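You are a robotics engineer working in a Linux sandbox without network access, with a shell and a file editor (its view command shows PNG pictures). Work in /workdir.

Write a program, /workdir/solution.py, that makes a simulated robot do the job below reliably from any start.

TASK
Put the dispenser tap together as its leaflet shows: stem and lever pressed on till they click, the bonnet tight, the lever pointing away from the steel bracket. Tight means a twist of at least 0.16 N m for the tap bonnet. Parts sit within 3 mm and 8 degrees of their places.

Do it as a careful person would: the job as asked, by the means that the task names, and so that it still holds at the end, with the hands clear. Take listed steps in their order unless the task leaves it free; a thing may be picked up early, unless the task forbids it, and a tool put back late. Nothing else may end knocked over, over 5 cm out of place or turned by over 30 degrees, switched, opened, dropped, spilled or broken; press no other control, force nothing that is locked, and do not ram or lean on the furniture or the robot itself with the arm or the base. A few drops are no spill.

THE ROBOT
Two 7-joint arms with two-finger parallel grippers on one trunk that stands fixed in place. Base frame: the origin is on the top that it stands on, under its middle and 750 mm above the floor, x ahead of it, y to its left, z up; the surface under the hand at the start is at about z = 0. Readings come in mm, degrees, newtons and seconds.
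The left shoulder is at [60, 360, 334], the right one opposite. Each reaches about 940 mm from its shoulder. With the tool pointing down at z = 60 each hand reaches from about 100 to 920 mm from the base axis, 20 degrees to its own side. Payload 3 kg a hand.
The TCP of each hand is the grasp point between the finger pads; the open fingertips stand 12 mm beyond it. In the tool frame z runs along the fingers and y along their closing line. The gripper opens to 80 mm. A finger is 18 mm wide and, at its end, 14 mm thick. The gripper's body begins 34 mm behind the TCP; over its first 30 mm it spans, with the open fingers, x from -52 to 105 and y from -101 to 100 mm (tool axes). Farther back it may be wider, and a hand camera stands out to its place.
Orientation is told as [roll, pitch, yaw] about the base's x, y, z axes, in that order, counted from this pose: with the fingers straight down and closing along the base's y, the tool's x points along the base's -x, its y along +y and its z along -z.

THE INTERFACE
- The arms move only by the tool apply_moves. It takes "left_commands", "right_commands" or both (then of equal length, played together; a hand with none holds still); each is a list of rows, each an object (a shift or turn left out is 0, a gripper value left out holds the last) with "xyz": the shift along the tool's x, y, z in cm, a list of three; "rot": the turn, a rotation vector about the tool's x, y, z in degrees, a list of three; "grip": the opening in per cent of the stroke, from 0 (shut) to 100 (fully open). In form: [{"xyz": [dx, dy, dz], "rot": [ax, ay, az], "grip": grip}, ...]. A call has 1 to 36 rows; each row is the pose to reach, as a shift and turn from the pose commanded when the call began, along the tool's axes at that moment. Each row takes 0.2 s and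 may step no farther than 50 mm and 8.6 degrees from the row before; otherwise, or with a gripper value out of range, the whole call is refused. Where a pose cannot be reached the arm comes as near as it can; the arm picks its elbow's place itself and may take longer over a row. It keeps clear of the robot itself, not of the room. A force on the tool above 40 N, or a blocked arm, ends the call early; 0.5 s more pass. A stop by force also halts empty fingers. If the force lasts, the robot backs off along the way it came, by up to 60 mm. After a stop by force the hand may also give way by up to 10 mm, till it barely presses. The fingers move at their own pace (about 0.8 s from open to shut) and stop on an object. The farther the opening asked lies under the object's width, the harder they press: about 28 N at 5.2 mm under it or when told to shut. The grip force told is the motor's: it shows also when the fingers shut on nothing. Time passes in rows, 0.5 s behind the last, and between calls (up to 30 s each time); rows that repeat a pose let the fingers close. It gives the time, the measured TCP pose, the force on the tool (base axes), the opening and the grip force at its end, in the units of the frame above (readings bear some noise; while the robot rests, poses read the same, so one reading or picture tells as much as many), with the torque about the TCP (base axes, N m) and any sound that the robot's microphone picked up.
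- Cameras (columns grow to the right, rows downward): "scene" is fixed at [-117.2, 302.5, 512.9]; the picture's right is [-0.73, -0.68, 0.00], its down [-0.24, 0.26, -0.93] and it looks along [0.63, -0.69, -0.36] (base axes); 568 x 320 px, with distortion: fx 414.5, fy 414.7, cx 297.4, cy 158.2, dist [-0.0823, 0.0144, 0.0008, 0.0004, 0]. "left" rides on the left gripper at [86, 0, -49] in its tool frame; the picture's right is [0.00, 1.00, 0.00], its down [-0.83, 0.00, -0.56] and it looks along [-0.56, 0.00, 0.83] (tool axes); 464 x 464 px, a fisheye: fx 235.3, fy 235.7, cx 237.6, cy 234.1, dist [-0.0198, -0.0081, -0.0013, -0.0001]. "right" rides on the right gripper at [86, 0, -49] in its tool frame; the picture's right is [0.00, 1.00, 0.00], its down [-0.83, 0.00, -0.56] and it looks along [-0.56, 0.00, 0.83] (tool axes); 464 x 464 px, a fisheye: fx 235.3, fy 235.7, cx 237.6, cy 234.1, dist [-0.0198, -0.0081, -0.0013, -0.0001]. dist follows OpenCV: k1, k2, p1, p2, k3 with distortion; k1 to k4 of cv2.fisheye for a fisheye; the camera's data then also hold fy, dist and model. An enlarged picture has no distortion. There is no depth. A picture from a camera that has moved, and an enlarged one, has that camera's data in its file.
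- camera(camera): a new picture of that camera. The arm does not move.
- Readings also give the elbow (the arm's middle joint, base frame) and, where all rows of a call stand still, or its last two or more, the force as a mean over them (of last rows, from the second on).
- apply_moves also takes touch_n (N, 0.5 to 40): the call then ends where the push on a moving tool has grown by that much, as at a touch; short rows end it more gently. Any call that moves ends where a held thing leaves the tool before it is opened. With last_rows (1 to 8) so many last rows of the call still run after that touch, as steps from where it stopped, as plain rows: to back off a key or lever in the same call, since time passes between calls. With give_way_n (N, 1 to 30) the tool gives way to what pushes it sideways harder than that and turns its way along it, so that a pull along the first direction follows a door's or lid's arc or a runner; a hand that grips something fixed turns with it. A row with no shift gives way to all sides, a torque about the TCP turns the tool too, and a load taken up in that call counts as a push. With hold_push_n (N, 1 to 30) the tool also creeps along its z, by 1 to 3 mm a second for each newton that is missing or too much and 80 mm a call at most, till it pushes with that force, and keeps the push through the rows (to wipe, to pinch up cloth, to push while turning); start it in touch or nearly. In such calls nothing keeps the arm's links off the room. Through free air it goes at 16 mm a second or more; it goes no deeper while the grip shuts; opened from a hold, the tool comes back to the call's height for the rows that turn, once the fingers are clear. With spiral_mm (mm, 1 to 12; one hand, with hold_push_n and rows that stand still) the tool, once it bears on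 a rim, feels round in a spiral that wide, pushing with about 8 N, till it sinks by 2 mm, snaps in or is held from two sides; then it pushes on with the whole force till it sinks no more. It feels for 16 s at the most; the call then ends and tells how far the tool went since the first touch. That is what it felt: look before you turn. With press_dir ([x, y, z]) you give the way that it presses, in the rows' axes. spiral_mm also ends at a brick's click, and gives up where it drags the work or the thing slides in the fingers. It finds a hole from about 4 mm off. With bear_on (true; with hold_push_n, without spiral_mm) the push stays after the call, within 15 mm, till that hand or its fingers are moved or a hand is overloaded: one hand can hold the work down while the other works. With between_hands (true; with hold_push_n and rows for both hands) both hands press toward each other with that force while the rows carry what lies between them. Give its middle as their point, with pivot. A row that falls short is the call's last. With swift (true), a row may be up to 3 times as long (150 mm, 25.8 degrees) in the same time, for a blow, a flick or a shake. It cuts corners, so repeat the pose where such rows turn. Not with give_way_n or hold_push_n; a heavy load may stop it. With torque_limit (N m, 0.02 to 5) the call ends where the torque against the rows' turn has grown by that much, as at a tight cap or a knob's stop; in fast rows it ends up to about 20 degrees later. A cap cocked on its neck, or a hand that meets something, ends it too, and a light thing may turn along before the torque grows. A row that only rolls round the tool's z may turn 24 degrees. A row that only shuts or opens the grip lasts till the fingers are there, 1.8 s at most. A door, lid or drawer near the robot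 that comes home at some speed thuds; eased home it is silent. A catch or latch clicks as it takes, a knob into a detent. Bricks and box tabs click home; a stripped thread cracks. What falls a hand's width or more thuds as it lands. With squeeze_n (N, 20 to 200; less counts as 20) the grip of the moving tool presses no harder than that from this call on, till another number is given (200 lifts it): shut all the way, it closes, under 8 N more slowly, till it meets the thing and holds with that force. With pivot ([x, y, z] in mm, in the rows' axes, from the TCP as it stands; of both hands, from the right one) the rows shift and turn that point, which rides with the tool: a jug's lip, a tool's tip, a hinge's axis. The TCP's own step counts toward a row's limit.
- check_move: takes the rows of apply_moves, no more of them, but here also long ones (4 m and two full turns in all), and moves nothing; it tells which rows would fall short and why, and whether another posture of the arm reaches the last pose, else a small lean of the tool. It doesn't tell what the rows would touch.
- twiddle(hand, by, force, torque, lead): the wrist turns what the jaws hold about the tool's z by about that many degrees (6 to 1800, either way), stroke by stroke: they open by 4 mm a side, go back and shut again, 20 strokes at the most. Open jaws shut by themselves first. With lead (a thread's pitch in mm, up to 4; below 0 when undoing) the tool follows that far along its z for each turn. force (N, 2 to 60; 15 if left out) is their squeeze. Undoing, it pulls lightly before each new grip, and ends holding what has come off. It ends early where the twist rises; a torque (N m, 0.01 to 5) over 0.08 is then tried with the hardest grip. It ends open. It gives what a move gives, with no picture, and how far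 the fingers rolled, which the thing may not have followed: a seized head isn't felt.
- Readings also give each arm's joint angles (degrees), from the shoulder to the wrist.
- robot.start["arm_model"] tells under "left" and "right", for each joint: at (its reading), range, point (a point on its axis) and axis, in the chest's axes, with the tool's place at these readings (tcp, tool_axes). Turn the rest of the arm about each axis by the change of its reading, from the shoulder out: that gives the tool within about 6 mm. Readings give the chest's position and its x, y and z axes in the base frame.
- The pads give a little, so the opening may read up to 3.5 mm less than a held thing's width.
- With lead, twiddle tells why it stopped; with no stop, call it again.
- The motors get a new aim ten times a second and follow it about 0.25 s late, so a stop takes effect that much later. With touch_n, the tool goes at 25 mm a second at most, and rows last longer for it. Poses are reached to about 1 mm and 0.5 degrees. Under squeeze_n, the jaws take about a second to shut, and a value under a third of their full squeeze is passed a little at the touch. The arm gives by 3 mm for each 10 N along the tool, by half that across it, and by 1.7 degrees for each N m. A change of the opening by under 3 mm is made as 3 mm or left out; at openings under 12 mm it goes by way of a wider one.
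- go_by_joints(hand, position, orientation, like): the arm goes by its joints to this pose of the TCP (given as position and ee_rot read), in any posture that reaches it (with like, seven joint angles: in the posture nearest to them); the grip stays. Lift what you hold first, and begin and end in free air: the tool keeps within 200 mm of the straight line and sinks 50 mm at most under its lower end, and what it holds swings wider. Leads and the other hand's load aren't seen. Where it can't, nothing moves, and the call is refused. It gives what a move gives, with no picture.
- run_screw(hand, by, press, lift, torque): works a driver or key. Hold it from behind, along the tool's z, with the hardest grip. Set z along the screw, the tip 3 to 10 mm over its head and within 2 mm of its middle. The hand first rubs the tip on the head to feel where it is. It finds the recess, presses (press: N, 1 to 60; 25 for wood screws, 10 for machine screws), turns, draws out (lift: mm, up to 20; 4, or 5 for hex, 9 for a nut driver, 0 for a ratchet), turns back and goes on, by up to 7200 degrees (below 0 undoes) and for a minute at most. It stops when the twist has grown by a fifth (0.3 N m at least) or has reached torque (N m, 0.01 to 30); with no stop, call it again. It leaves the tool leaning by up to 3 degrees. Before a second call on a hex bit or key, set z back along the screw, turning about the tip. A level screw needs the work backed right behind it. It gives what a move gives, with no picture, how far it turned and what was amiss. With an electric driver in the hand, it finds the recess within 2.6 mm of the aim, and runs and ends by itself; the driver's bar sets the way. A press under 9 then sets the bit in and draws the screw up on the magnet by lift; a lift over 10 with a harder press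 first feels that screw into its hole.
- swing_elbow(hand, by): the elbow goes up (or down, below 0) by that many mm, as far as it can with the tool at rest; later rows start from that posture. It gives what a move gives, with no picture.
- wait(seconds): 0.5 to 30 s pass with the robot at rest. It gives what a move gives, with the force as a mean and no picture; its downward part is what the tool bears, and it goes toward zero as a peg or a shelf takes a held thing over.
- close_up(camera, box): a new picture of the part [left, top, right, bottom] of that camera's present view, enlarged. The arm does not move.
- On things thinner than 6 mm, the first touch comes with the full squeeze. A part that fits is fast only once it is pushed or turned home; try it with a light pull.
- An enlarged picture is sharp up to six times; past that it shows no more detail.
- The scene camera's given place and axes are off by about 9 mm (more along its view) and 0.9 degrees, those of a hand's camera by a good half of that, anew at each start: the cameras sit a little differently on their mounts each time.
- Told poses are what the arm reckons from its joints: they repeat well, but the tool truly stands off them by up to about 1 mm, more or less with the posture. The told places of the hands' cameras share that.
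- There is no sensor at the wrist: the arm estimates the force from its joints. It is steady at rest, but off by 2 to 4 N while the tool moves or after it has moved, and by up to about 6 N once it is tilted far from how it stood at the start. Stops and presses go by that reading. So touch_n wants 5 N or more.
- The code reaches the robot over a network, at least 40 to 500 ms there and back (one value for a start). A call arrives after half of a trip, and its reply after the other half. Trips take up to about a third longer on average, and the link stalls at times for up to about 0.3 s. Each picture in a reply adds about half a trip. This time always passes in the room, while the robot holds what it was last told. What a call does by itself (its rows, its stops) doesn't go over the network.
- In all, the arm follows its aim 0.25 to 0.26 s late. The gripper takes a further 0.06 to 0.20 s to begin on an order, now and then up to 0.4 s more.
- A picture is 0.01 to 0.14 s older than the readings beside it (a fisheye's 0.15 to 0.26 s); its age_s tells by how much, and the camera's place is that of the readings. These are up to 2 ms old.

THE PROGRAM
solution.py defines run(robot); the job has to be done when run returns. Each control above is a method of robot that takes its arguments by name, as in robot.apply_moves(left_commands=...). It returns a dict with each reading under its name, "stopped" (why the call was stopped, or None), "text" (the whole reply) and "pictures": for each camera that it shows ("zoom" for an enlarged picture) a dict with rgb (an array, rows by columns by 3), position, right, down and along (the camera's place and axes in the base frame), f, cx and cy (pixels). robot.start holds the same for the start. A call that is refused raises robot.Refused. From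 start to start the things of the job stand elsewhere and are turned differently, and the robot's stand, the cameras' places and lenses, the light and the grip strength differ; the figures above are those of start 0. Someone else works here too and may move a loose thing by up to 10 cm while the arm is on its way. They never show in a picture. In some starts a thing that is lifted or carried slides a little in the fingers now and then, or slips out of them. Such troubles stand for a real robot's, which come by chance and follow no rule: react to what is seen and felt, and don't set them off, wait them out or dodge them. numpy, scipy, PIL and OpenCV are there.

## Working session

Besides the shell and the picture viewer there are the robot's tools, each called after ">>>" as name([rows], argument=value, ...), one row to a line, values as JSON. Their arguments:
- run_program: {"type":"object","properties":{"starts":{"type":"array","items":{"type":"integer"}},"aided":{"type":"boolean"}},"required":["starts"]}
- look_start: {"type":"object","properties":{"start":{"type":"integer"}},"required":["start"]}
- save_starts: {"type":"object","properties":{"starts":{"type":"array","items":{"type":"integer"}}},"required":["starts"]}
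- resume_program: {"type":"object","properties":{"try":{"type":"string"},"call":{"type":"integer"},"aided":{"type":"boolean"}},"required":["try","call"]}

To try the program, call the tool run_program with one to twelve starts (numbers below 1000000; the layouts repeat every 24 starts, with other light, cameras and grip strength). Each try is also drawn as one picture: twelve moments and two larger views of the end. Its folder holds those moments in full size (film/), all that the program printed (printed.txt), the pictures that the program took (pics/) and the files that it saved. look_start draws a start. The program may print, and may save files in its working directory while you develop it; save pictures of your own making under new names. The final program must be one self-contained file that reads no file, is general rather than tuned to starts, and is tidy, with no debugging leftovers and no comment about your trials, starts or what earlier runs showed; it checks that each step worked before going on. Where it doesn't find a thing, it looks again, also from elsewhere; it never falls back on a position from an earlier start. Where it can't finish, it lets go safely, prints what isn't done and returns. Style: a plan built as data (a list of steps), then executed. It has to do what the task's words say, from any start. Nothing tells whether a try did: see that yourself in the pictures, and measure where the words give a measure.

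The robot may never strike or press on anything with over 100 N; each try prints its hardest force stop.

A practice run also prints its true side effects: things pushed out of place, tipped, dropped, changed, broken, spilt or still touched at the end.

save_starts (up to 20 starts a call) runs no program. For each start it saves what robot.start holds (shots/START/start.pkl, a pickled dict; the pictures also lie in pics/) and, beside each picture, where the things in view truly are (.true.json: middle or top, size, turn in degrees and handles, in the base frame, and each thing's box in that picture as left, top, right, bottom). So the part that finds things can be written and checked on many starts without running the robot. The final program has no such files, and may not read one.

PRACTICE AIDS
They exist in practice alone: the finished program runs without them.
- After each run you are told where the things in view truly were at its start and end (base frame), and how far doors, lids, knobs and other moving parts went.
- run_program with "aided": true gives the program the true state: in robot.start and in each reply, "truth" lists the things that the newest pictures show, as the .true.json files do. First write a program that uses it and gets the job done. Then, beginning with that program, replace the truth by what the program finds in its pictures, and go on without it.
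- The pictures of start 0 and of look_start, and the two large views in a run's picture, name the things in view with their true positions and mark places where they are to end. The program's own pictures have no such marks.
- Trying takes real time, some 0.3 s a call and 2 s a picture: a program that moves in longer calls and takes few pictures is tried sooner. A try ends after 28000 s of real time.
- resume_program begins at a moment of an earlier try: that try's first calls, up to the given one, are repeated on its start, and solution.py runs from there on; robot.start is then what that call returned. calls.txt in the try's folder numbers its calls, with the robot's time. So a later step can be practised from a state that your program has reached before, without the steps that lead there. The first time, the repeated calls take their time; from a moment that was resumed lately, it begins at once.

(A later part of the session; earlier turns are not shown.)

View /workdir/v/m1.png

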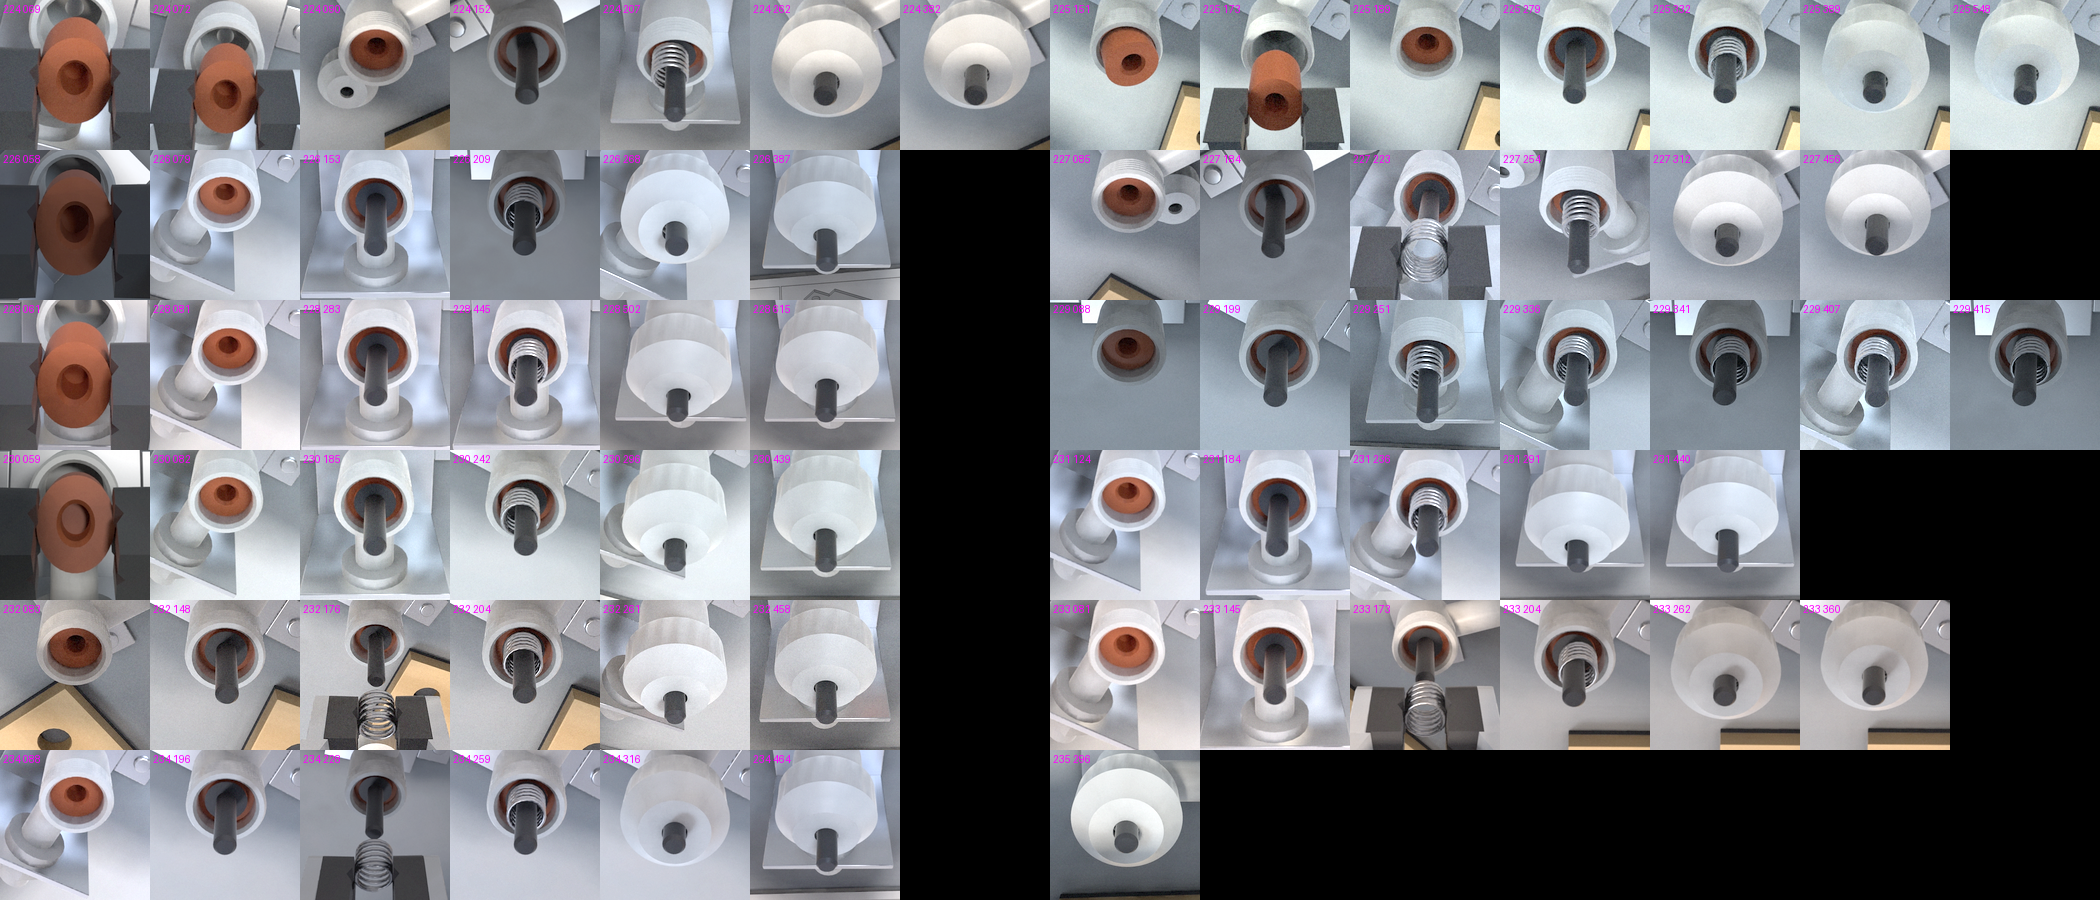

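```bash
cd /workdir && cat solution.py | sed -n 1,760p
```

```text
"""Assembles the dispenser tap: seal cup, stem, spring, bonnet, lever.

Lengths are mm, angles degrees, poses 4x4 matrices in the robot's base frame.
"""
import functools
import itertools

import cv2
import numpy as np
from scipy import ndimage
from scipy.spatial import ConvexHull
from scipy.spatial.transform import Rotation

X, Y, Z = np.eye(3)


class Failed(Exception):
    """A step did not work out."""


def first(items):
    return items[0]


def last(items):
    return items[-1]


# ---------------------------------------------------------------- geometry

def unit(v):
    v = np.asarray(v, float)
    return v / np.maximum(np.linalg.norm(v, axis=-1, keepdims=True), 1e-12)


def turn(vector):
    return Rotation.from_rotvec(np.asarray(vector, float), degrees=True).as_matrix()


def turn_of(matrix):
    return Rotation.from_matrix(matrix).as_rotvec(degrees=True)


def pose(place=(0, 0, 0), axes=np.eye(3)):
    out = np.eye(4)
    out[:3, :3], out[:3, 3] = axes, place
    return out


def inverse(frame):
    return pose(-frame[:3, :3].T @ frame[:3, 3], frame[:3, :3].T)


def carry(frame, points):
    return np.asarray(points, float) @ frame[:3, :3].T + frame[:3, 3]


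def carry_each(frames, points):
    return points @ frames[:, :3, :3].transpose(0, 2, 1) + frames[:, None, :3, 3]


def shifted(frame, by):
    return pose(frame[:3, 3] + by, frame[:3, :3])


def nudged(frame, step):
    """The pose shifted by step[:3] and turned by step[3:] about its own origin (outer axes)."""
    return pose(frame[:3, 3] + step[:3], turn(step[3:]) @ frame[:3, :3])


def pivoted(frame, point, axes):
    """The pose turned about a point."""
    return pose(point, axes) @ shifted(frame, -np.asarray(point))


def spun(frame, degrees):
    """The pose turned about its own z."""
    return frame @ pose(axes=turn(degrees * Z))


def difference(start, goal):
    """The step by which one pose is nudged into the other."""
    return np.r_[goal[:3, 3] - start[:3, 3], turn_of(goal[:3, :3] @ start[:3, :3].T)]


def angle(a, b):
    return float(np.degrees(np.arccos(np.clip(unit(a) @ unit(b), -1, 1))))


def swing(a, b):
    """The smallest turn that takes direction a to direction b."""
    axis = np.cross(a, b)
    if np.linalg.norm(axis) < 1e-9:
        axis = np.cross(a, X if abs(unit(a)[0]) < 0.9 else Y)
    return turn(unit(axis) * angle(a, b))


def heading(yaw):
    return np.array([np.cos(np.radians(yaw)), np.sin(np.radians(yaw)), 0.0])


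def yaw_of(v):
    return float(np.degrees(np.arctan2(v[1], v[0])))


def wrap(degrees):
    return (degrees + 180) % 360 - 180


def box(xs, ys, zs):
    return np.array(list(itertools.product(xs, ys, zs)), float)


def lathe(*profile, sides=40):
    """Points of a round body about z, from (radius, height) pairs."""
    a = np.arange(sides) * 2 * np.pi / sides
    return np.vstack([np.c_[r * np.cos(a), r * np.sin(a), np.full(sides, z)] for r, z in profile])


def skin(spacing, *clouds):
    """Points spread over the faces of convex solids."""
    points = []
    for cloud in clouds:
        for a, b, c in cloud[ConvexHull(cloud).simplices]:
            count = int(3 * max(np.linalg.norm(e) for e in (b - a, c - b, a - c)) / spacing) + 1
            u, v = np.array([(i, j) for i in range(count + 1) for j in range(count + 1 - i)]).T / count
            points.append(a + np.outer(u, b - a) + np.outer(v, c - a))
    corners = np.vstack(clouds)
    points = np.vstack(points)
    return np.vstack([corners, points[np.unique((points / spacing).round(), axis=0, return_index=True)[1]]])


class Shape:
    """A union of convex solids, each given by points, with samples along its edges; the last few show only close up."""

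    def __init__(self, *clouds, spacing=None, fine=0):
        self.clouds, self.coarse = [np.asarray(c, float) for c in clouds], len(clouds) - fine
        self.points = np.vstack(self.clouds)
        hulls = [ConvexHull(c) for c in self.clouds]
        self.planes = [np.unique(h.equations.round(4) + 0.0, axis=0) for h in hulls]
        if spacing:
            self._sample_edges(hulls, spacing)

    def _sample_edges(self, hulls, spacing):
        rows = []
        for index, hull in enumerate(hulls):
            for face, neighbours in enumerate(hull.neighbors):
                for k, other in enumerate(neighbours):
                    n1, n2 = hull.equations[face, :3], hull.equations[other, :3]
                    if other < face or n1 @ n2 > 0.99999:
                        continue
                    a, b = hull.points[np.delete(hull.simplices[face], k)]
                    length = np.linalg.norm(b - a)
                    count = int(np.ceil(length / spacing))
                    rows += [[*(a + (b - a) * (i + 0.5) / count), *((b - a) / length), *n1, *n2,
                              length / count, index] for i in range(count)]
        rows = np.array(rows)
        self.at, self.along, self.n1, self.n2 = (rows[:, i:i + 3] for i in (0, 3, 6, 9))
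        self.length, self.owner = rows[:, 12], rows[:, 13]
        self.sharp = (self.n1 * self.n2).sum(1) < 0.88

    def distance(self, points):
        """A lower bound on each point's distance from the shape; below zero inside."""
        return np.min([(points @ p[:, :3].T + p[:, 3]).max(-1) for p in self.planes], axis=0)

    def hides(self, eye, points, owner=None):
        """Which of the points cannot be seen from the eye."""
        hidden = np.zeros(len(points), bool)
        for index, p in enumerate(self.planes):
            start = p[:, :3] @ eye + p[:, 3] + 0.02
            slope = (points - eye) @ p[:, :3].T
            t = -start / np.where(abs(slope) < 1e-9, 1e-9, slope)
            enter = np.where(slope < 0, t, 0).max(1)
            leave = np.where(slope >= 0, t, 1).min(1)
            cut = enter < np.minimum(leave, 1)
            hidden |= cut if owner is None else cut & (owner != index)
        return hidden

    def seen(self, view, frame):
        """Points, directions and lengths of the edges that the view should show of it at that pose."""
        eye = carry(inverse(frame), view.eye)
        front1, front2 = ((normals * (eye - self.at)).sum(1) > 0 for normals in (self.n1, self.n2))
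        large = (self.owner < self.coarse) | (view.scale(frame[:3, 3]) > 4)
        shown = np.flatnonzero(((front1 != front2) | (self.sharp & front1)) & large)
        shown = shown[~self.hides(eye, self.at[shown], self.owner[shown])]
        shown = shown[view.shows(carry(frame, self.at[shown]))]
        return self.at[shown], self.along[shown], self.length[shown]


# ---------------------------------------------------------------- the things of the job

def ring(radius, height, outward=1):
    """A hole's rim, drawn as a thin disc that stands just proud of the face around it."""
    return lathe((radius, height - 0.1 * outward), (radius, height + 0.05 * outward))


def paddle():
    a = np.radians(np.arange(0, 91, 15))
    outline = np.vstack([np.c_[34 + 5.9 * np.cos(a), s * (5 + 5.9 * np.sin(a))] for s in (1, -1)] + [(6, 7), (6, -7)])
    return np.array([(x, y, z) for x, y in outline for z in (13, 17.05)])


def along_x(points, height):
    return points[:, ::-1] + Z * height


RIM = 70.6
# The tap's frame: origin on the table under the bore, x toward the bracket's upright.
TAP = Shape(lathe((8, 37.3), (14, 43), (14, RIM)), ring(11.9, RIM), lathe((5.4, 17.6), (6.4, 37.4), sides=24),
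            box((42.1, 44.9), (-29.8, 29.8), (0, 66)), box((-24.8, 44.9), (-29.8, 29.8), (0, 2.4)),
            box((-11.7, 11.7), (-51.7, 51.7), (0, 2.39)), along_x(lathe((8, 5), (8, 42.1), sides=24), 50),
            along_x(lathe((13.9, 37), (13.9, 42.1)), 50),
            *[lathe((5, 2.4), (5, 3.3), sides=20) + y * Y for y in (-42, 42)], spacing=1.5)
TAP_BULK = (lathe((8, 17), (14, 43), (14, RIM), sides=16), box((42, 45), (-30, 30), (0, 66)),
            box((0, 42), (-8, 8), (42, 58)), box((37, 64), (-14, 14), (36, 64)), box((-25, 45), (-30, 30), (0, 2.5)),
            box((-12, 12), (-52, 52), (0, 2.5)), *[lathe((6, 0), (6, 5), sides=8) + y * Y for y in (-42, 42)])
NUT = Shape(along_x(lathe((15, 45), (15, 54), sides=16), 50), along_x(lathe((9, 54), (9, 64), sides=16), 50))
# What the body hides of a part that sits in its bore.
BORE = Shape(lathe((11.9, 37), (11.9, 65.5)))
BOARD_TOP = 14.0
PEGS = [lathe((4, BOARD_TOP), (4, 26), sides=16) + (x, y, 0) for x, y in ((51.4, -40), (32.5, -13.2), (50.8, 31.3))]
BOARD = Shape(box((-82.5, 82.5), (-60, 60), (0, BOARD_TOP)), ring(10.3, BOARD_TOP) + (-54.9, 29.9, 0),
              ring(3.7, BOARD_TOP) + (0.3, 29.9, 0), *PEGS, spacing=2.5)
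# The leaflet's frame: origin in the middle of its front foot, x toward its back.
LEAFLET = Shape(np.vstack([box((0, 192), (-210, 210), [0]), box([96], (-210, 210), [265])]), spacing=6)
LEAFLET_BULK = np.vstack([box((0, 192), (-210, 210), [0]), box((94, 98), (-210, 210), [265])])

# The kit next to this one, from the near right corner of its board: that board with its parts, its leaflet, the rest.
OTHER_KIT = (box((0, 178), (0, 600), (0, 140)), box((265, 600), (115, 600), (0, 280)),
             box((-40, 600), (230, 600), (0, 280)))


class Grip:
    """A way to hold a part: the point held and the tool's pose in the part's frame, the width held and a cost.

    give: how far short of that pose the fingers may stay. twists: how far askew they may close.
    firm: whether it can put the part in. In a rough one the part may sit anyhow: it only takes it to a roomier place.
    """

    def __init__(self, point, tool, width, cost=0.0, give=3, twists=(0,), firm=True, rough=False):
        self.point, self.tool, self.width, self.cost = np.array(point, float), tool, width, cost
        self.give, self.twists, self.firm, self.rough = give, twists, firm and not rough, rough

    def like(self, tool):
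        """The same grip as it has truly come about."""
        return Grip(self.point, tool, self.width, give=self.give, firm=self.firm, rough=self.rough)


def grip_at(point, closing, pitch, depth, width, cost, aside=0, **options):
    """A grip on a point that lies depth beyond the TCP and aside of it, the hand pitched about its closing line."""
    fingers = turn(pitch * closing) @ (-Z if abs(closing[2]) < 0.5 else X)
    axes = np.c_[np.cross(closing, fingers), closing, fingers]
    cost += abs(aside) / 2 + (pitch % 15 > 0)
    return Grip(point, pose(point - axes @ (aside, 0, depth), axes), width, cost, **options)


class Part:
    """A loose part. Its frame's z is its axis, pointing up when it sits in the tap.

    Heights of its origin in the tap: seat when it is home, landing where it first comes to rest, brink where it
    is about to enter, entered once it is surely in, and shelf where it stops if it misses a narrow hole.
    fall: how far above its landing it may be let go.
    rests: which way is up, in its own frame, as it lies on a table; handiest first.
    sure: the share of its edges that fits in a good sighting. sway: how far a picture may correct its slant.
    soft: how far under its width the fingers close, if they are not to shut hard.
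    play: how far off the axis it may sit. coils: edges that show only close up. As they fit nearly anyhow,
    an unusual pose must then fit by far better.
    """

    def __init__(self, name, solids, marks, heights, fall, rests, grips, sure, round_=True, sway=2.0, soft=None,
                 clicks=False, play=0.0, coils=(), shelf=None):
        self.name, self.fall, self.grips, self.sure, self.sway, self.play = name, fall, grips, sure, sway, play
        self.seat, self.landing, self.entered, self.brink, self.shelf = *heights, shelf
        self.rests, self.round, self.soft, self.clicks = [unit(up) for up in rests], round_, soft, clicks
        self.shape, self.doubt = Shape(*solids, *marks, *coils, spacing=0.8, fine=len(coils)), 0.2 if coils else 0.08
        self.crisp = soft is None and not coils
        self.bulk = [cloud if len(cloud) % 40 else cloud[::2] for cloud in solids]
        self.skin = skin(2, *self.bulk)
        self.middle = (self.shape.points.min(0) + self.shape.points.max(0)) / 2
        self.top = self.shape.points[:, 2].max()
        self.radius = np.linalg.norm(self.shape.points - self.middle, axis=1).max()

    def lying(self, axes, place):
        """Its pose with those axes, its middle over the place and its lowest point level with it."""
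        x, y, _ = place - axes @ self.middle
        return pose((x, y, place[2] - (self.shape.points @ axes[2]).min()), axes)

    def resting(self, up, yaws, place):
        """Its poses at the place with that side up, as far as they differ."""
        yaws = yaws[:1] if self.round and abs(up[2]) > 0.99 else yaws
        return [self.lying(turn(yaw * Z) @ swing(up, Z), place) for yaw in yaws]

    def squeezed(self, axis, opening):
        """Its shape between the fingers, which close along that axis of its own; a soft part bulges across that."""
        if self.soft is None:
            return self.shape
        share = np.clip(opening / np.ptp(self.shape.points @ axis), 0.3, 1)
        stretch = share * np.outer(axis, axis) + share ** -0.15 * (np.eye(3) - np.outer(axis, axis))
        return Shape(*[self.middle + (cloud - self.middle) @ stretch for cloud in self.shape.clouds], spacing=0.8)

    def unspun(self, frame, like):
        """The same pose to this part, but turned about its axis as the other one is."""
        return pose(frame[:3, 3], swing(like[:3, 2], frame[:3, 2]) @ like[:3, :3]) if self.round else frame


def leaning(degrees):
    return turn(-degrees * Y) @ Z


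PITCHES = range(-175, 181, 5)
ASKEW = (0, -10, 10, -20, 20, -30, 30, -40, 40)


def pitch_cost(pitch):
    """Grips from above are best; from below, those that lean far, as they can turn the part over."""
    return abs(pitch) / 10 + max(abs(pitch) - 135, 0) / 3


def round_grips(height, depth, width, cost=0, give=5):
    return [grip_at(height * Z, Y, pitch, depth, width, cost + pitch_cost(pitch), aside, give=give)
            for pitch in PITCHES for aside in (0, -5, 5)]


def stem_grips():
    return [grip_at(height * Z, Y, pitch, 7.5, 7, cost + abs(abs(pitch) - 85) / 8, twists=ASKEW)
            for height, cost in ((27, 0), (31, 1.5), (36, 4)) for pitch in PITCHES]


def lever_grips():
    """By the hub, where the paddle leaves the pads ten degrees of play; or end to end, to roll it right side up."""
    places = [((0, 0, 10), heading(90 + by), 17.9, abs(by) / 6, dict(give=8, twists={0, by, 2 * by, 3 * by}))
              for by in (0, -10, 10)] + [((15.5, 0, 14), X, 48.9, 5, dict(give=5, firm=False))]
    return [grip_at(np.array(point), side * closing, pitch, 6, width, cost + pitch_cost(pitch), aside, **options)
            for point, closing, width, cost, options in places
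            for side in (1, -1) for pitch in PITCHES for aside in (0, -5, 5) if abs(pitch) < 110 or closing is X]


CUP = Part("seal cup", [lathe((5.8, 0), (9.9, 5.8), (9.9, 20))], [ring(4.8, 20)],
           heights=(46, 46, 69.3, RIM), fall=20, rests=[Z, X, -Z],
< truncated lines 340-468 >
...   if len(own) < 4:
                continue
            points = carry(frame, own)
            scale = view.scale(points.mean(0))
            pixels, normals, stretch = view.trace(points, along @ frame[:3, :3].T)
            offset, clear = view.nearest_edges(pixels, normals, reach, scale)
            pull = ((view.project(points + 0.1 * np.eye(3)[:, None]) - pixels) * normals).sum(2).T * 10 / scale
            length = length * stretch / scale
            slopes.append(np.stack([((carry(place(*t), own) - points) * pull).sum(1) * 100 for t in probes], 1))
            gaps.append(offset / scale)
            weights.append(length * clear * min(scale, 3.5) ** 2 / 25)
            widths.append(np.full(len(points), max(0.4 * reach, 0.8 / scale)))
            total += length.sum()
            fitting += (length * clear * (abs(offset) < max(1.2, 0.3 * scale))).sum()
        support = fitting / max(total, 30 * len(sightings))
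        if not slopes:
            break
        slopes, gaps, weights, widths = map(np.concatenate, (slopes, gaps, weights, widths))
        drift = np.concatenate([difference(anchor, frame) for anchor, frame in zip(anchors, frames)])
        step, damping = np.zeros(count), np.diag(np.resize([0.1] * 3 + [0.005] * 3, count))
        for _ in range(4):
            trust = 4 * weights / (1 + ((gaps - slopes @ step) / widths) ** 2)
            step = np.linalg.solve((slopes.T * trust) @ slopes + stiffness + damping,
                                   slopes.T @ (trust * gaps) - stiffness @ drift)
        frames = stepped(step)
    return frames, support


def fit(model, views, frame, stiffness, reaches, pivot=np.zeros(3)):
    """Fits one model's pose, held at a point of its own, to the views; gives it and the share that fits."""
    start, back = frame @ pose(pivot), pose(-pivot)
    sightings = [(view, model, lambda f: f @ back) for view in views]
    frames, support = adjust(sightings, [start], stiffness, reaches, [start])
    return frames[0] @ back, support


def springs(*spreads):
    """Stiffness that lets a pose stray by about so many mm (three) and degrees (three)."""
    return np.diag(1 / np.square(spreads))


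def edge_cells(view, size):
    """For eight directions, whether an edge shows in or next to each cell of that many pixels."""
    gx, gy = view.slopes
    directions = np.arange(8, dtype=np.float32) * np.pi / 8
    slopes = [np.linalg.norm(gx * np.cos(a) + gy * np.sin(a), axis=2) for a in directions]
    width = int(size) | 1
    cells = []
    for k in range(8):
        found = clearness((slopes[k] - 1.5 * slopes[(k + 4) % 8]) / view.grain)
        found = cv2.dilate(cv2.blur(found, (3, 3)), np.ones((width, width), np.uint8))
        found = cv2.resize(found, None, fx=1 / size, fy=1 / size, interpolation=cv2.INTER_AREA)
        cells.append(np.pad(0.5 * found + 0.5 * cv2.dilate(found, np.ones((3, 3), np.uint8)), 1))
    return np.array(cells)


def search(model, views, frames, shifts, step, keep):
    """Tries each pose at each shift against the views' edges; gives the few best poses."""
    centre = np.mean([f[:3, 3] for f in frames], axis=0) + shifts.mean(0)
    sizes = [max(step * v.scale(centre), 1.0) for v in views]
    maps = [edge_cells(v, s) for v, s in zip(views, sizes)]
    best = []
    for frame in frames:
        frame, score = shifted(frame, shifts.mean(0)), np.zeros(len(shifts))
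        for view, size, cells in zip(views, sizes, maps):
            points, along, length = model.seen(view, frame)
            if len(points) < 4:
                continue
            pixels, normals, stretch = view.trace(carry(frame, points), along @ frame[:3, :3].T)
            length = np.cumsum(length * stretch) / view.scale(centre)
            some = np.searchsorted(length, (np.arange(90) + 0.5) * length[-1] / 90)
            direction = np.round(np.arctan2(normals[some, 1], normals[some, 0]) * 8 / np.pi).astype(int) % 8
            moved = view.project(frame[:3, 3] + shifts - shifts.mean(0)) - view.project(frame[:3, 3])
            at = np.clip(((pixels[some] + moved[:, None] + 0.5) / size + 1).astype(int), 0, cells.shape[1] - 1)
            score += (cells[direction, at[..., 1], at[..., 0]].mean(1) - 0.45) * length[-1]
        best.append((score.max(), shifted(frame, shifts[score.argmax()] - shifts.mean(0))))
    return [frame for _, frame in sorted(best, key=lambda b: -b[0])[:keep]]


def grid(span, step, heights=(0,)):
    side = np.arange(-span, span + step / 2, step)
    return box(side, side, heights)


# ---------------------------------------------------------------- the right arm's kinematics

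SHOULDER = np.array([60.0, -360, 334])
LINKS = np.array([SHOULDER, (0, 0, 0), (0, 0, 316), (82.5, 0, 0), (-82.5, 0, 384), (0, 0, 0), (-88, 0, 207)])
JOINT_AXES = (2, 1, 2, 1, 2, 1, 2)
# The shoulder's joints are kept well inside their ranges: beyond, the robot picks a posture of its own.
JOINT_RANGE = np.array([(-148, 148), (-68, 99), (-150, 150), (6, 174), (-164, 164), (-33, 179), (-209, 119)])


def about(axis, radians):
    """A stack of turns about one coordinate axis."""
    i, j = (axis + 1) % 3, (axis + 2) % 3
    out = np.zeros(np.shape(radians) + (3, 3))
    out[..., axis, axis] = 1
    out[..., i, i] = out[..., j, j] = np.cos(radians)
    out[..., j, i] = np.sin(radians)
    out[..., i, j] = -out[..., j, i]
    return out


def link_frames(joints):
    """The poses of the seven links for each posture; the last one is the tool's."""
    joints = np.radians(joints)
    frames = np.zeros(joints.shape + (4, 4))
    frames[..., 3, 3] = 1
    place, axes = np.zeros(3), np.eye(3)
    for i, (link, axis) in enumerate(zip(LINKS, JOINT_AXES)):
        place = place + axes @ link
        axes = axes @ about(axis, joints[..., i])
        frames[..., i, :3, :3], frames[..., i, :3, 3] = axes, place
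    return frames


def tool_at(joints):
    return link_frames(joints)[..., 6, :, :]


def joint_room(joints):
    """Degrees left to the nearest joint limit."""
    return np.minimum(joints - JOINT_RANGE[:, 0], JOINT_RANGE[:, 1] - joints).min(-1)


def postures(tool, step=4):
    """Postures that put the tool at that pose, sampled along the last joint."""
    q7 = np.radians(np.arange(*JOINT_RANGE[6], step)).repeat(2)
    branch = np.resize([1, -1], len(q7))
    wrist_axes = tool[:3, :3] @ about(2, -q7)
    reach = SHOULDER - tool[:3, 3] + wrist_axes @ LINKS[6]
    upper, lower = LINKS[2] + LINKS[3], LINKS[4]
    a, b, far = np.linalg.norm(upper), np.linalg.norm(lower), np.linalg.norm(reach, axis=1)
    with np.errstate(invalid="ignore"):
        q4 = np.radians(angle(upper, lower)) + np.arccos((far ** 2 - a * a - b * b) / (2 * a * b))
        back = -about(1, -q4) @ upper - lower
        x, y, z = np.einsum("nji,nj->in", wrist_axes, reach)
        q6 = branch * np.arccos(back[:, 2] / np.hypot(x, z)) - np.arctan2(x, z)
    q5 = np.arctan2(0, back[:, 0]) - np.arctan2(y, np.cos(q6) * x + np.sin(q6) * z)
    m = wrist_axes @ (about(1, q4) @ about(2, q5) @ about(1, q6)).transpose(0, 2, 1)
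    q1, q3 = np.arctan2(m[:, 1, 2], m[:, 0, 2]), np.arctan2(m[:, 2, 1], -m[:, 2, 0])
    q2 = np.arctan2(np.hypot(m[:, 0, 2], m[:, 1, 2]), m[:, 2, 2])
    found = np.degrees(np.r_[np.c_[q1, q2, q3, q4, q5, q6, q7], np.c_[q1 + np.pi, -q2, q3 + np.pi, q4, q5, q6, q7]])
    middle = JOINT_RANGE.mean(1)
    found = wrap(found - middle) + middle
    return found[joint_room(found) > 0]


def between(start, goal, step, turn_step):
    """Poses along the straight way from one pose to another, the goal included."""
    way = difference(start, goal)
    count = int(max(np.linalg.norm(way[:3]) / step, np.linalg.norm(way[3:]) / turn_step)) + 1
    return [nudged(start, way * (i + 1) / count) for i in range(count)]


def follow(joints, tools):
    """The postures that the arm takes, with the least joint motion, along a row of tool poses."""
    path = []
    for tool in tools:
        for _ in range(3):
            frames = link_frames(joints)
            axes = frames[np.arange(7), :3, JOINT_AXES]
            slopes = np.c_[np.cross(axes, frames[6, :3, 3] - frames[:, :3, 3]) / 300, axes].T
            left = difference(frames[6], tool) / np.repeat([300, np.degrees(1)], 3)
            joints = joints + np.degrees(slopes.T @ np.linalg.solve(slopes @ slopes.T + 1e-4 * np.eye(6), left))
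        path.append(joints)


# ---------------------------------------------------------------- keeping clear

def prism(outline, ys):
    """A solid from an outline in x and z, drawn out along y."""
    return np.array([(x, y, z) for x, z in outline for y in ys], float)


FINGER = (prism([(s * x, z) for s in (-1, 1) for x, z in ((8.8, -6), (8.8, 9.5), (6.5, 12))], (0, 15)),
          np.vstack([box((-9, 9), (8, 15), [4]), box((-10.5, 10.5), (12, 27), (-24, -34))]))
PALM = (np.vstack([box((-x, x), (-y, y), zs) for x, y, zs in ((10, 92, [-34]), (18, 83, [-34]), (12, 102, (-45, -100)),
                                                              (20, 92, (-45, -100)))]),
        box((-31, 31), (-50, 50), (-75, -113)), box((-52, -20), (-15, 15), (-46, -84)),
        prism([(70, -50), (90, -46), (107, -64), (108, -76), (100, -90), (70, -80)], (-18, 18)),
        prism([(20, -85), (30, -105), (100, -90), (70, -65)], (-10, 10)),
        lathe((46, -110), (46, -165), sides=12), box((-30, 30), (-92, 80), (-113, -160)))
WRIST = lathe((48, -200), (48, -240), (48, -280), sides=12)
TRUNK = box((-250, 70), (-35, 35), (0, 1200))
# Where the left hand waits, and the room that its arm then takes.
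LEFT_PARKING = (500, 250, 400)
LEFT_ARM = box((-100, 680), (110, 900), (330, 1200))
# The arm's foot, with the room that the robot keeps from it.
FOOT = lathe((103, 0), (103, 170), (60, 260), sides=24) + SHOULDER * (1, 1, 0)
PALM_MARGIN, LINK_MARGIN, SLIT = 3, 15, 0.4

# Balls that cover the arm's links: link, centre in the link's frame, radius. The elbow's are ample, as it may stray.
BALLS = np.array([(2, 0, 0, -170, 62), (2, 0, 0, -90, 62), (3, 0, -52, 0, 86), (3, 0, 52, 0, 86),
                  (4, 0, 0, -320, 62), (4, 0, 0, -245, 60), (4, 0, 55, -180, 45), (4, 0, 80, -120, 38),
                  (4, 0, 85, -60, 40), (4, 0, 78, 0, 54), (5, 0, 0, 0, 56), (5, -44, 0, 0, 54),
                  (5, -88, 0, -55, 36), (5, -88, 0, 0, 36), (5, -88, 0, 45, 36)], float)
# Rods that the hand and wrist must miss: link, two ends in the link's frame, radius, balls they may touch.
RODS = [(0, (0, 0, -334), (0, 0, -60), 86, 5), (1, (0, -70, 0), (0, 70, 0), 75, 6), (1, (0, 0, 0), (0, 0, 250), 62, 7),
        (4, (0, 0, -330), (0, 0, -230), 58, len(BALLS)), (4, (0, 50, -200), (0, 88, -40), 32, len(BALLS))]


class Solid:
    """An obstacle, to be missed by the margin."""

    def __init__(self, clouds, frame=np.eye(4), margin=0.0):
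        self.shape, self.margin = Shape(*[carry(frame, c) for c in clouds]), margin
        self.low, self.high = self.shape.points.min(0), self.shape.points.max(0)


class Hand:
    """Points on the hand in the tool's frame, as close together as asked, and the room that each needs."""

    def __init__(self, finger_spacing, palm_spacing):
        finger, palm = skin(finger_spacing, *FINGER), np.vstack([skin(palm_spacing, *PALM), WRIST])
        self.shut = np.vstack([finger, finger * (1, -1, 1), palm])
        self.spread = np.outer(np.repeat([0.5, -0.5, 0], [len(finger), len(finger), len(palm)]), Y)
        self.room = np.repeat([0.0, PALM_MARGIN], [2 * len(finger), len(palm)])

    def at(self, tools, openings):
        return carry_each(np.array(tools), self.shut + np.reshape(openings, (-1, 1, 1)) * self.spread)

    def gaps(self, solids, tools, openings, enough):
        """For each tool pose, the room that the hand keeps from the solids at that opening."""
        return gap(solids, self.at(tools, openings), self.room, enough)


HAND_CORNERS, COARSE_HAND, FINE_HAND = Hand(500, 500), Hand(8, 20), Hand(3.5, 10)


def hand_shape(opening):
    """What of the hand can come between its camera and a thing."""
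    fingers = [(cloud + Y * opening / 2) * (1, side, 1) for cloud in FINGER for side in (1, -1)]
    return Shape(box((-20, 20), (-103, 103), (-34, -100)), *fingers)


def gap_to_each(solids, points, room=0.0, enough=40.0):
    """For each solid and each row of points, how much more than their room they keep from it, up to enough."""
    room = np.broadcast_to(room, points.shape[:-1])
    least = np.full((len(solids), len(points)), float(enough))
    low, high = points - room[..., None], points + room[..., None]
    lowest, highest = low.min((0, 1)), high.max((0, 1))
    for solid, rows in zip(solids, least):
        under, over = solid.low - enough - solid.margin, solid.high + enough + solid.margin
        if (highest > under).all() and (lowest < over).all():
            near = np.nonzero(((high > under) & (low < over)).all(2))
            np.minimum.at(rows, near[0], solid.shape.distance(points[near]) - room[near] - solid.margin)
    return least


def gap(solids, points, room=0.0, enough=40.0):
    return gap_to_each(solids, points, room, enough).min(0, initial=enough)


def links_gaps(solids, path):
    """For each solid, and last for the arm itself, the room that the links keep from it in each posture."""
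    frames = link_frames(path)
    holders = frames[:, BALLS[:, 0].astype(int)]
    balls = (holders[..., :3, :3] @ BALLS[:, 1:4, None])[..., 0] + holders[..., :3, 3]
    points = np.concatenate([balls, carry_each(frames[:, 6], np.vstack(PALM))], axis=1)
    radii = np.r_[BALLS[:, 4], np.zeros(points.shape[1] - len(BALLS))] + LINK_MARGIN
    least = np.full(len(path), 40.0)
    for link, start, end, radius, skip in RODS:
        a, b = carry_each(frames[:, link], np.array([start, end], float)).transpose(1, 0, 2)[:, :, None]
        t = np.clip(((points[:, skip:] - a) * (b - a)).sum(-1) / ((b - a) ** 2).sum(-1), 0, 1)
        apart = np.linalg.norm(points[:, skip:] - a - t[..., None] * (b - a), axis=-1)
        least = np.minimum(least, (apart - radii[skip:]).min(1) - radius)
    return np.vstack([gap_to_each(solids, balls, BALLS[:, 4] + LINK_MARGIN), least])


# ---------------------------------------------------------------- moving the arm

DOWN = np.diag([-1.0, 1, -1])


def tool_axes(roll, pitch, yaw):
    return Rotation.from_euler("xyz", [roll, pitch, yaw], degrees=True).as_matrix() @ DOWN


class Arm:
    """The right arm: its latest readings, the pose that it was last told and its moves."""

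    def __init__(self, robot):
        self.robot, self.clicks = robot, 0
        self.note(robot.start)

    def note(self, reply, aim=None):
        self.tool = pose(reply["right_position"], tool_axes(*reply["right_ee_rot"]))
        self.joints = np.array(reply["right_joint angles"])
        self.force, self.torque = np.array(reply["right_wrist_force"]), np.array(reply["right_torque"])
        self.opening, self.squeeze = reply["right_opening"], reply["right_grip_force"]
```

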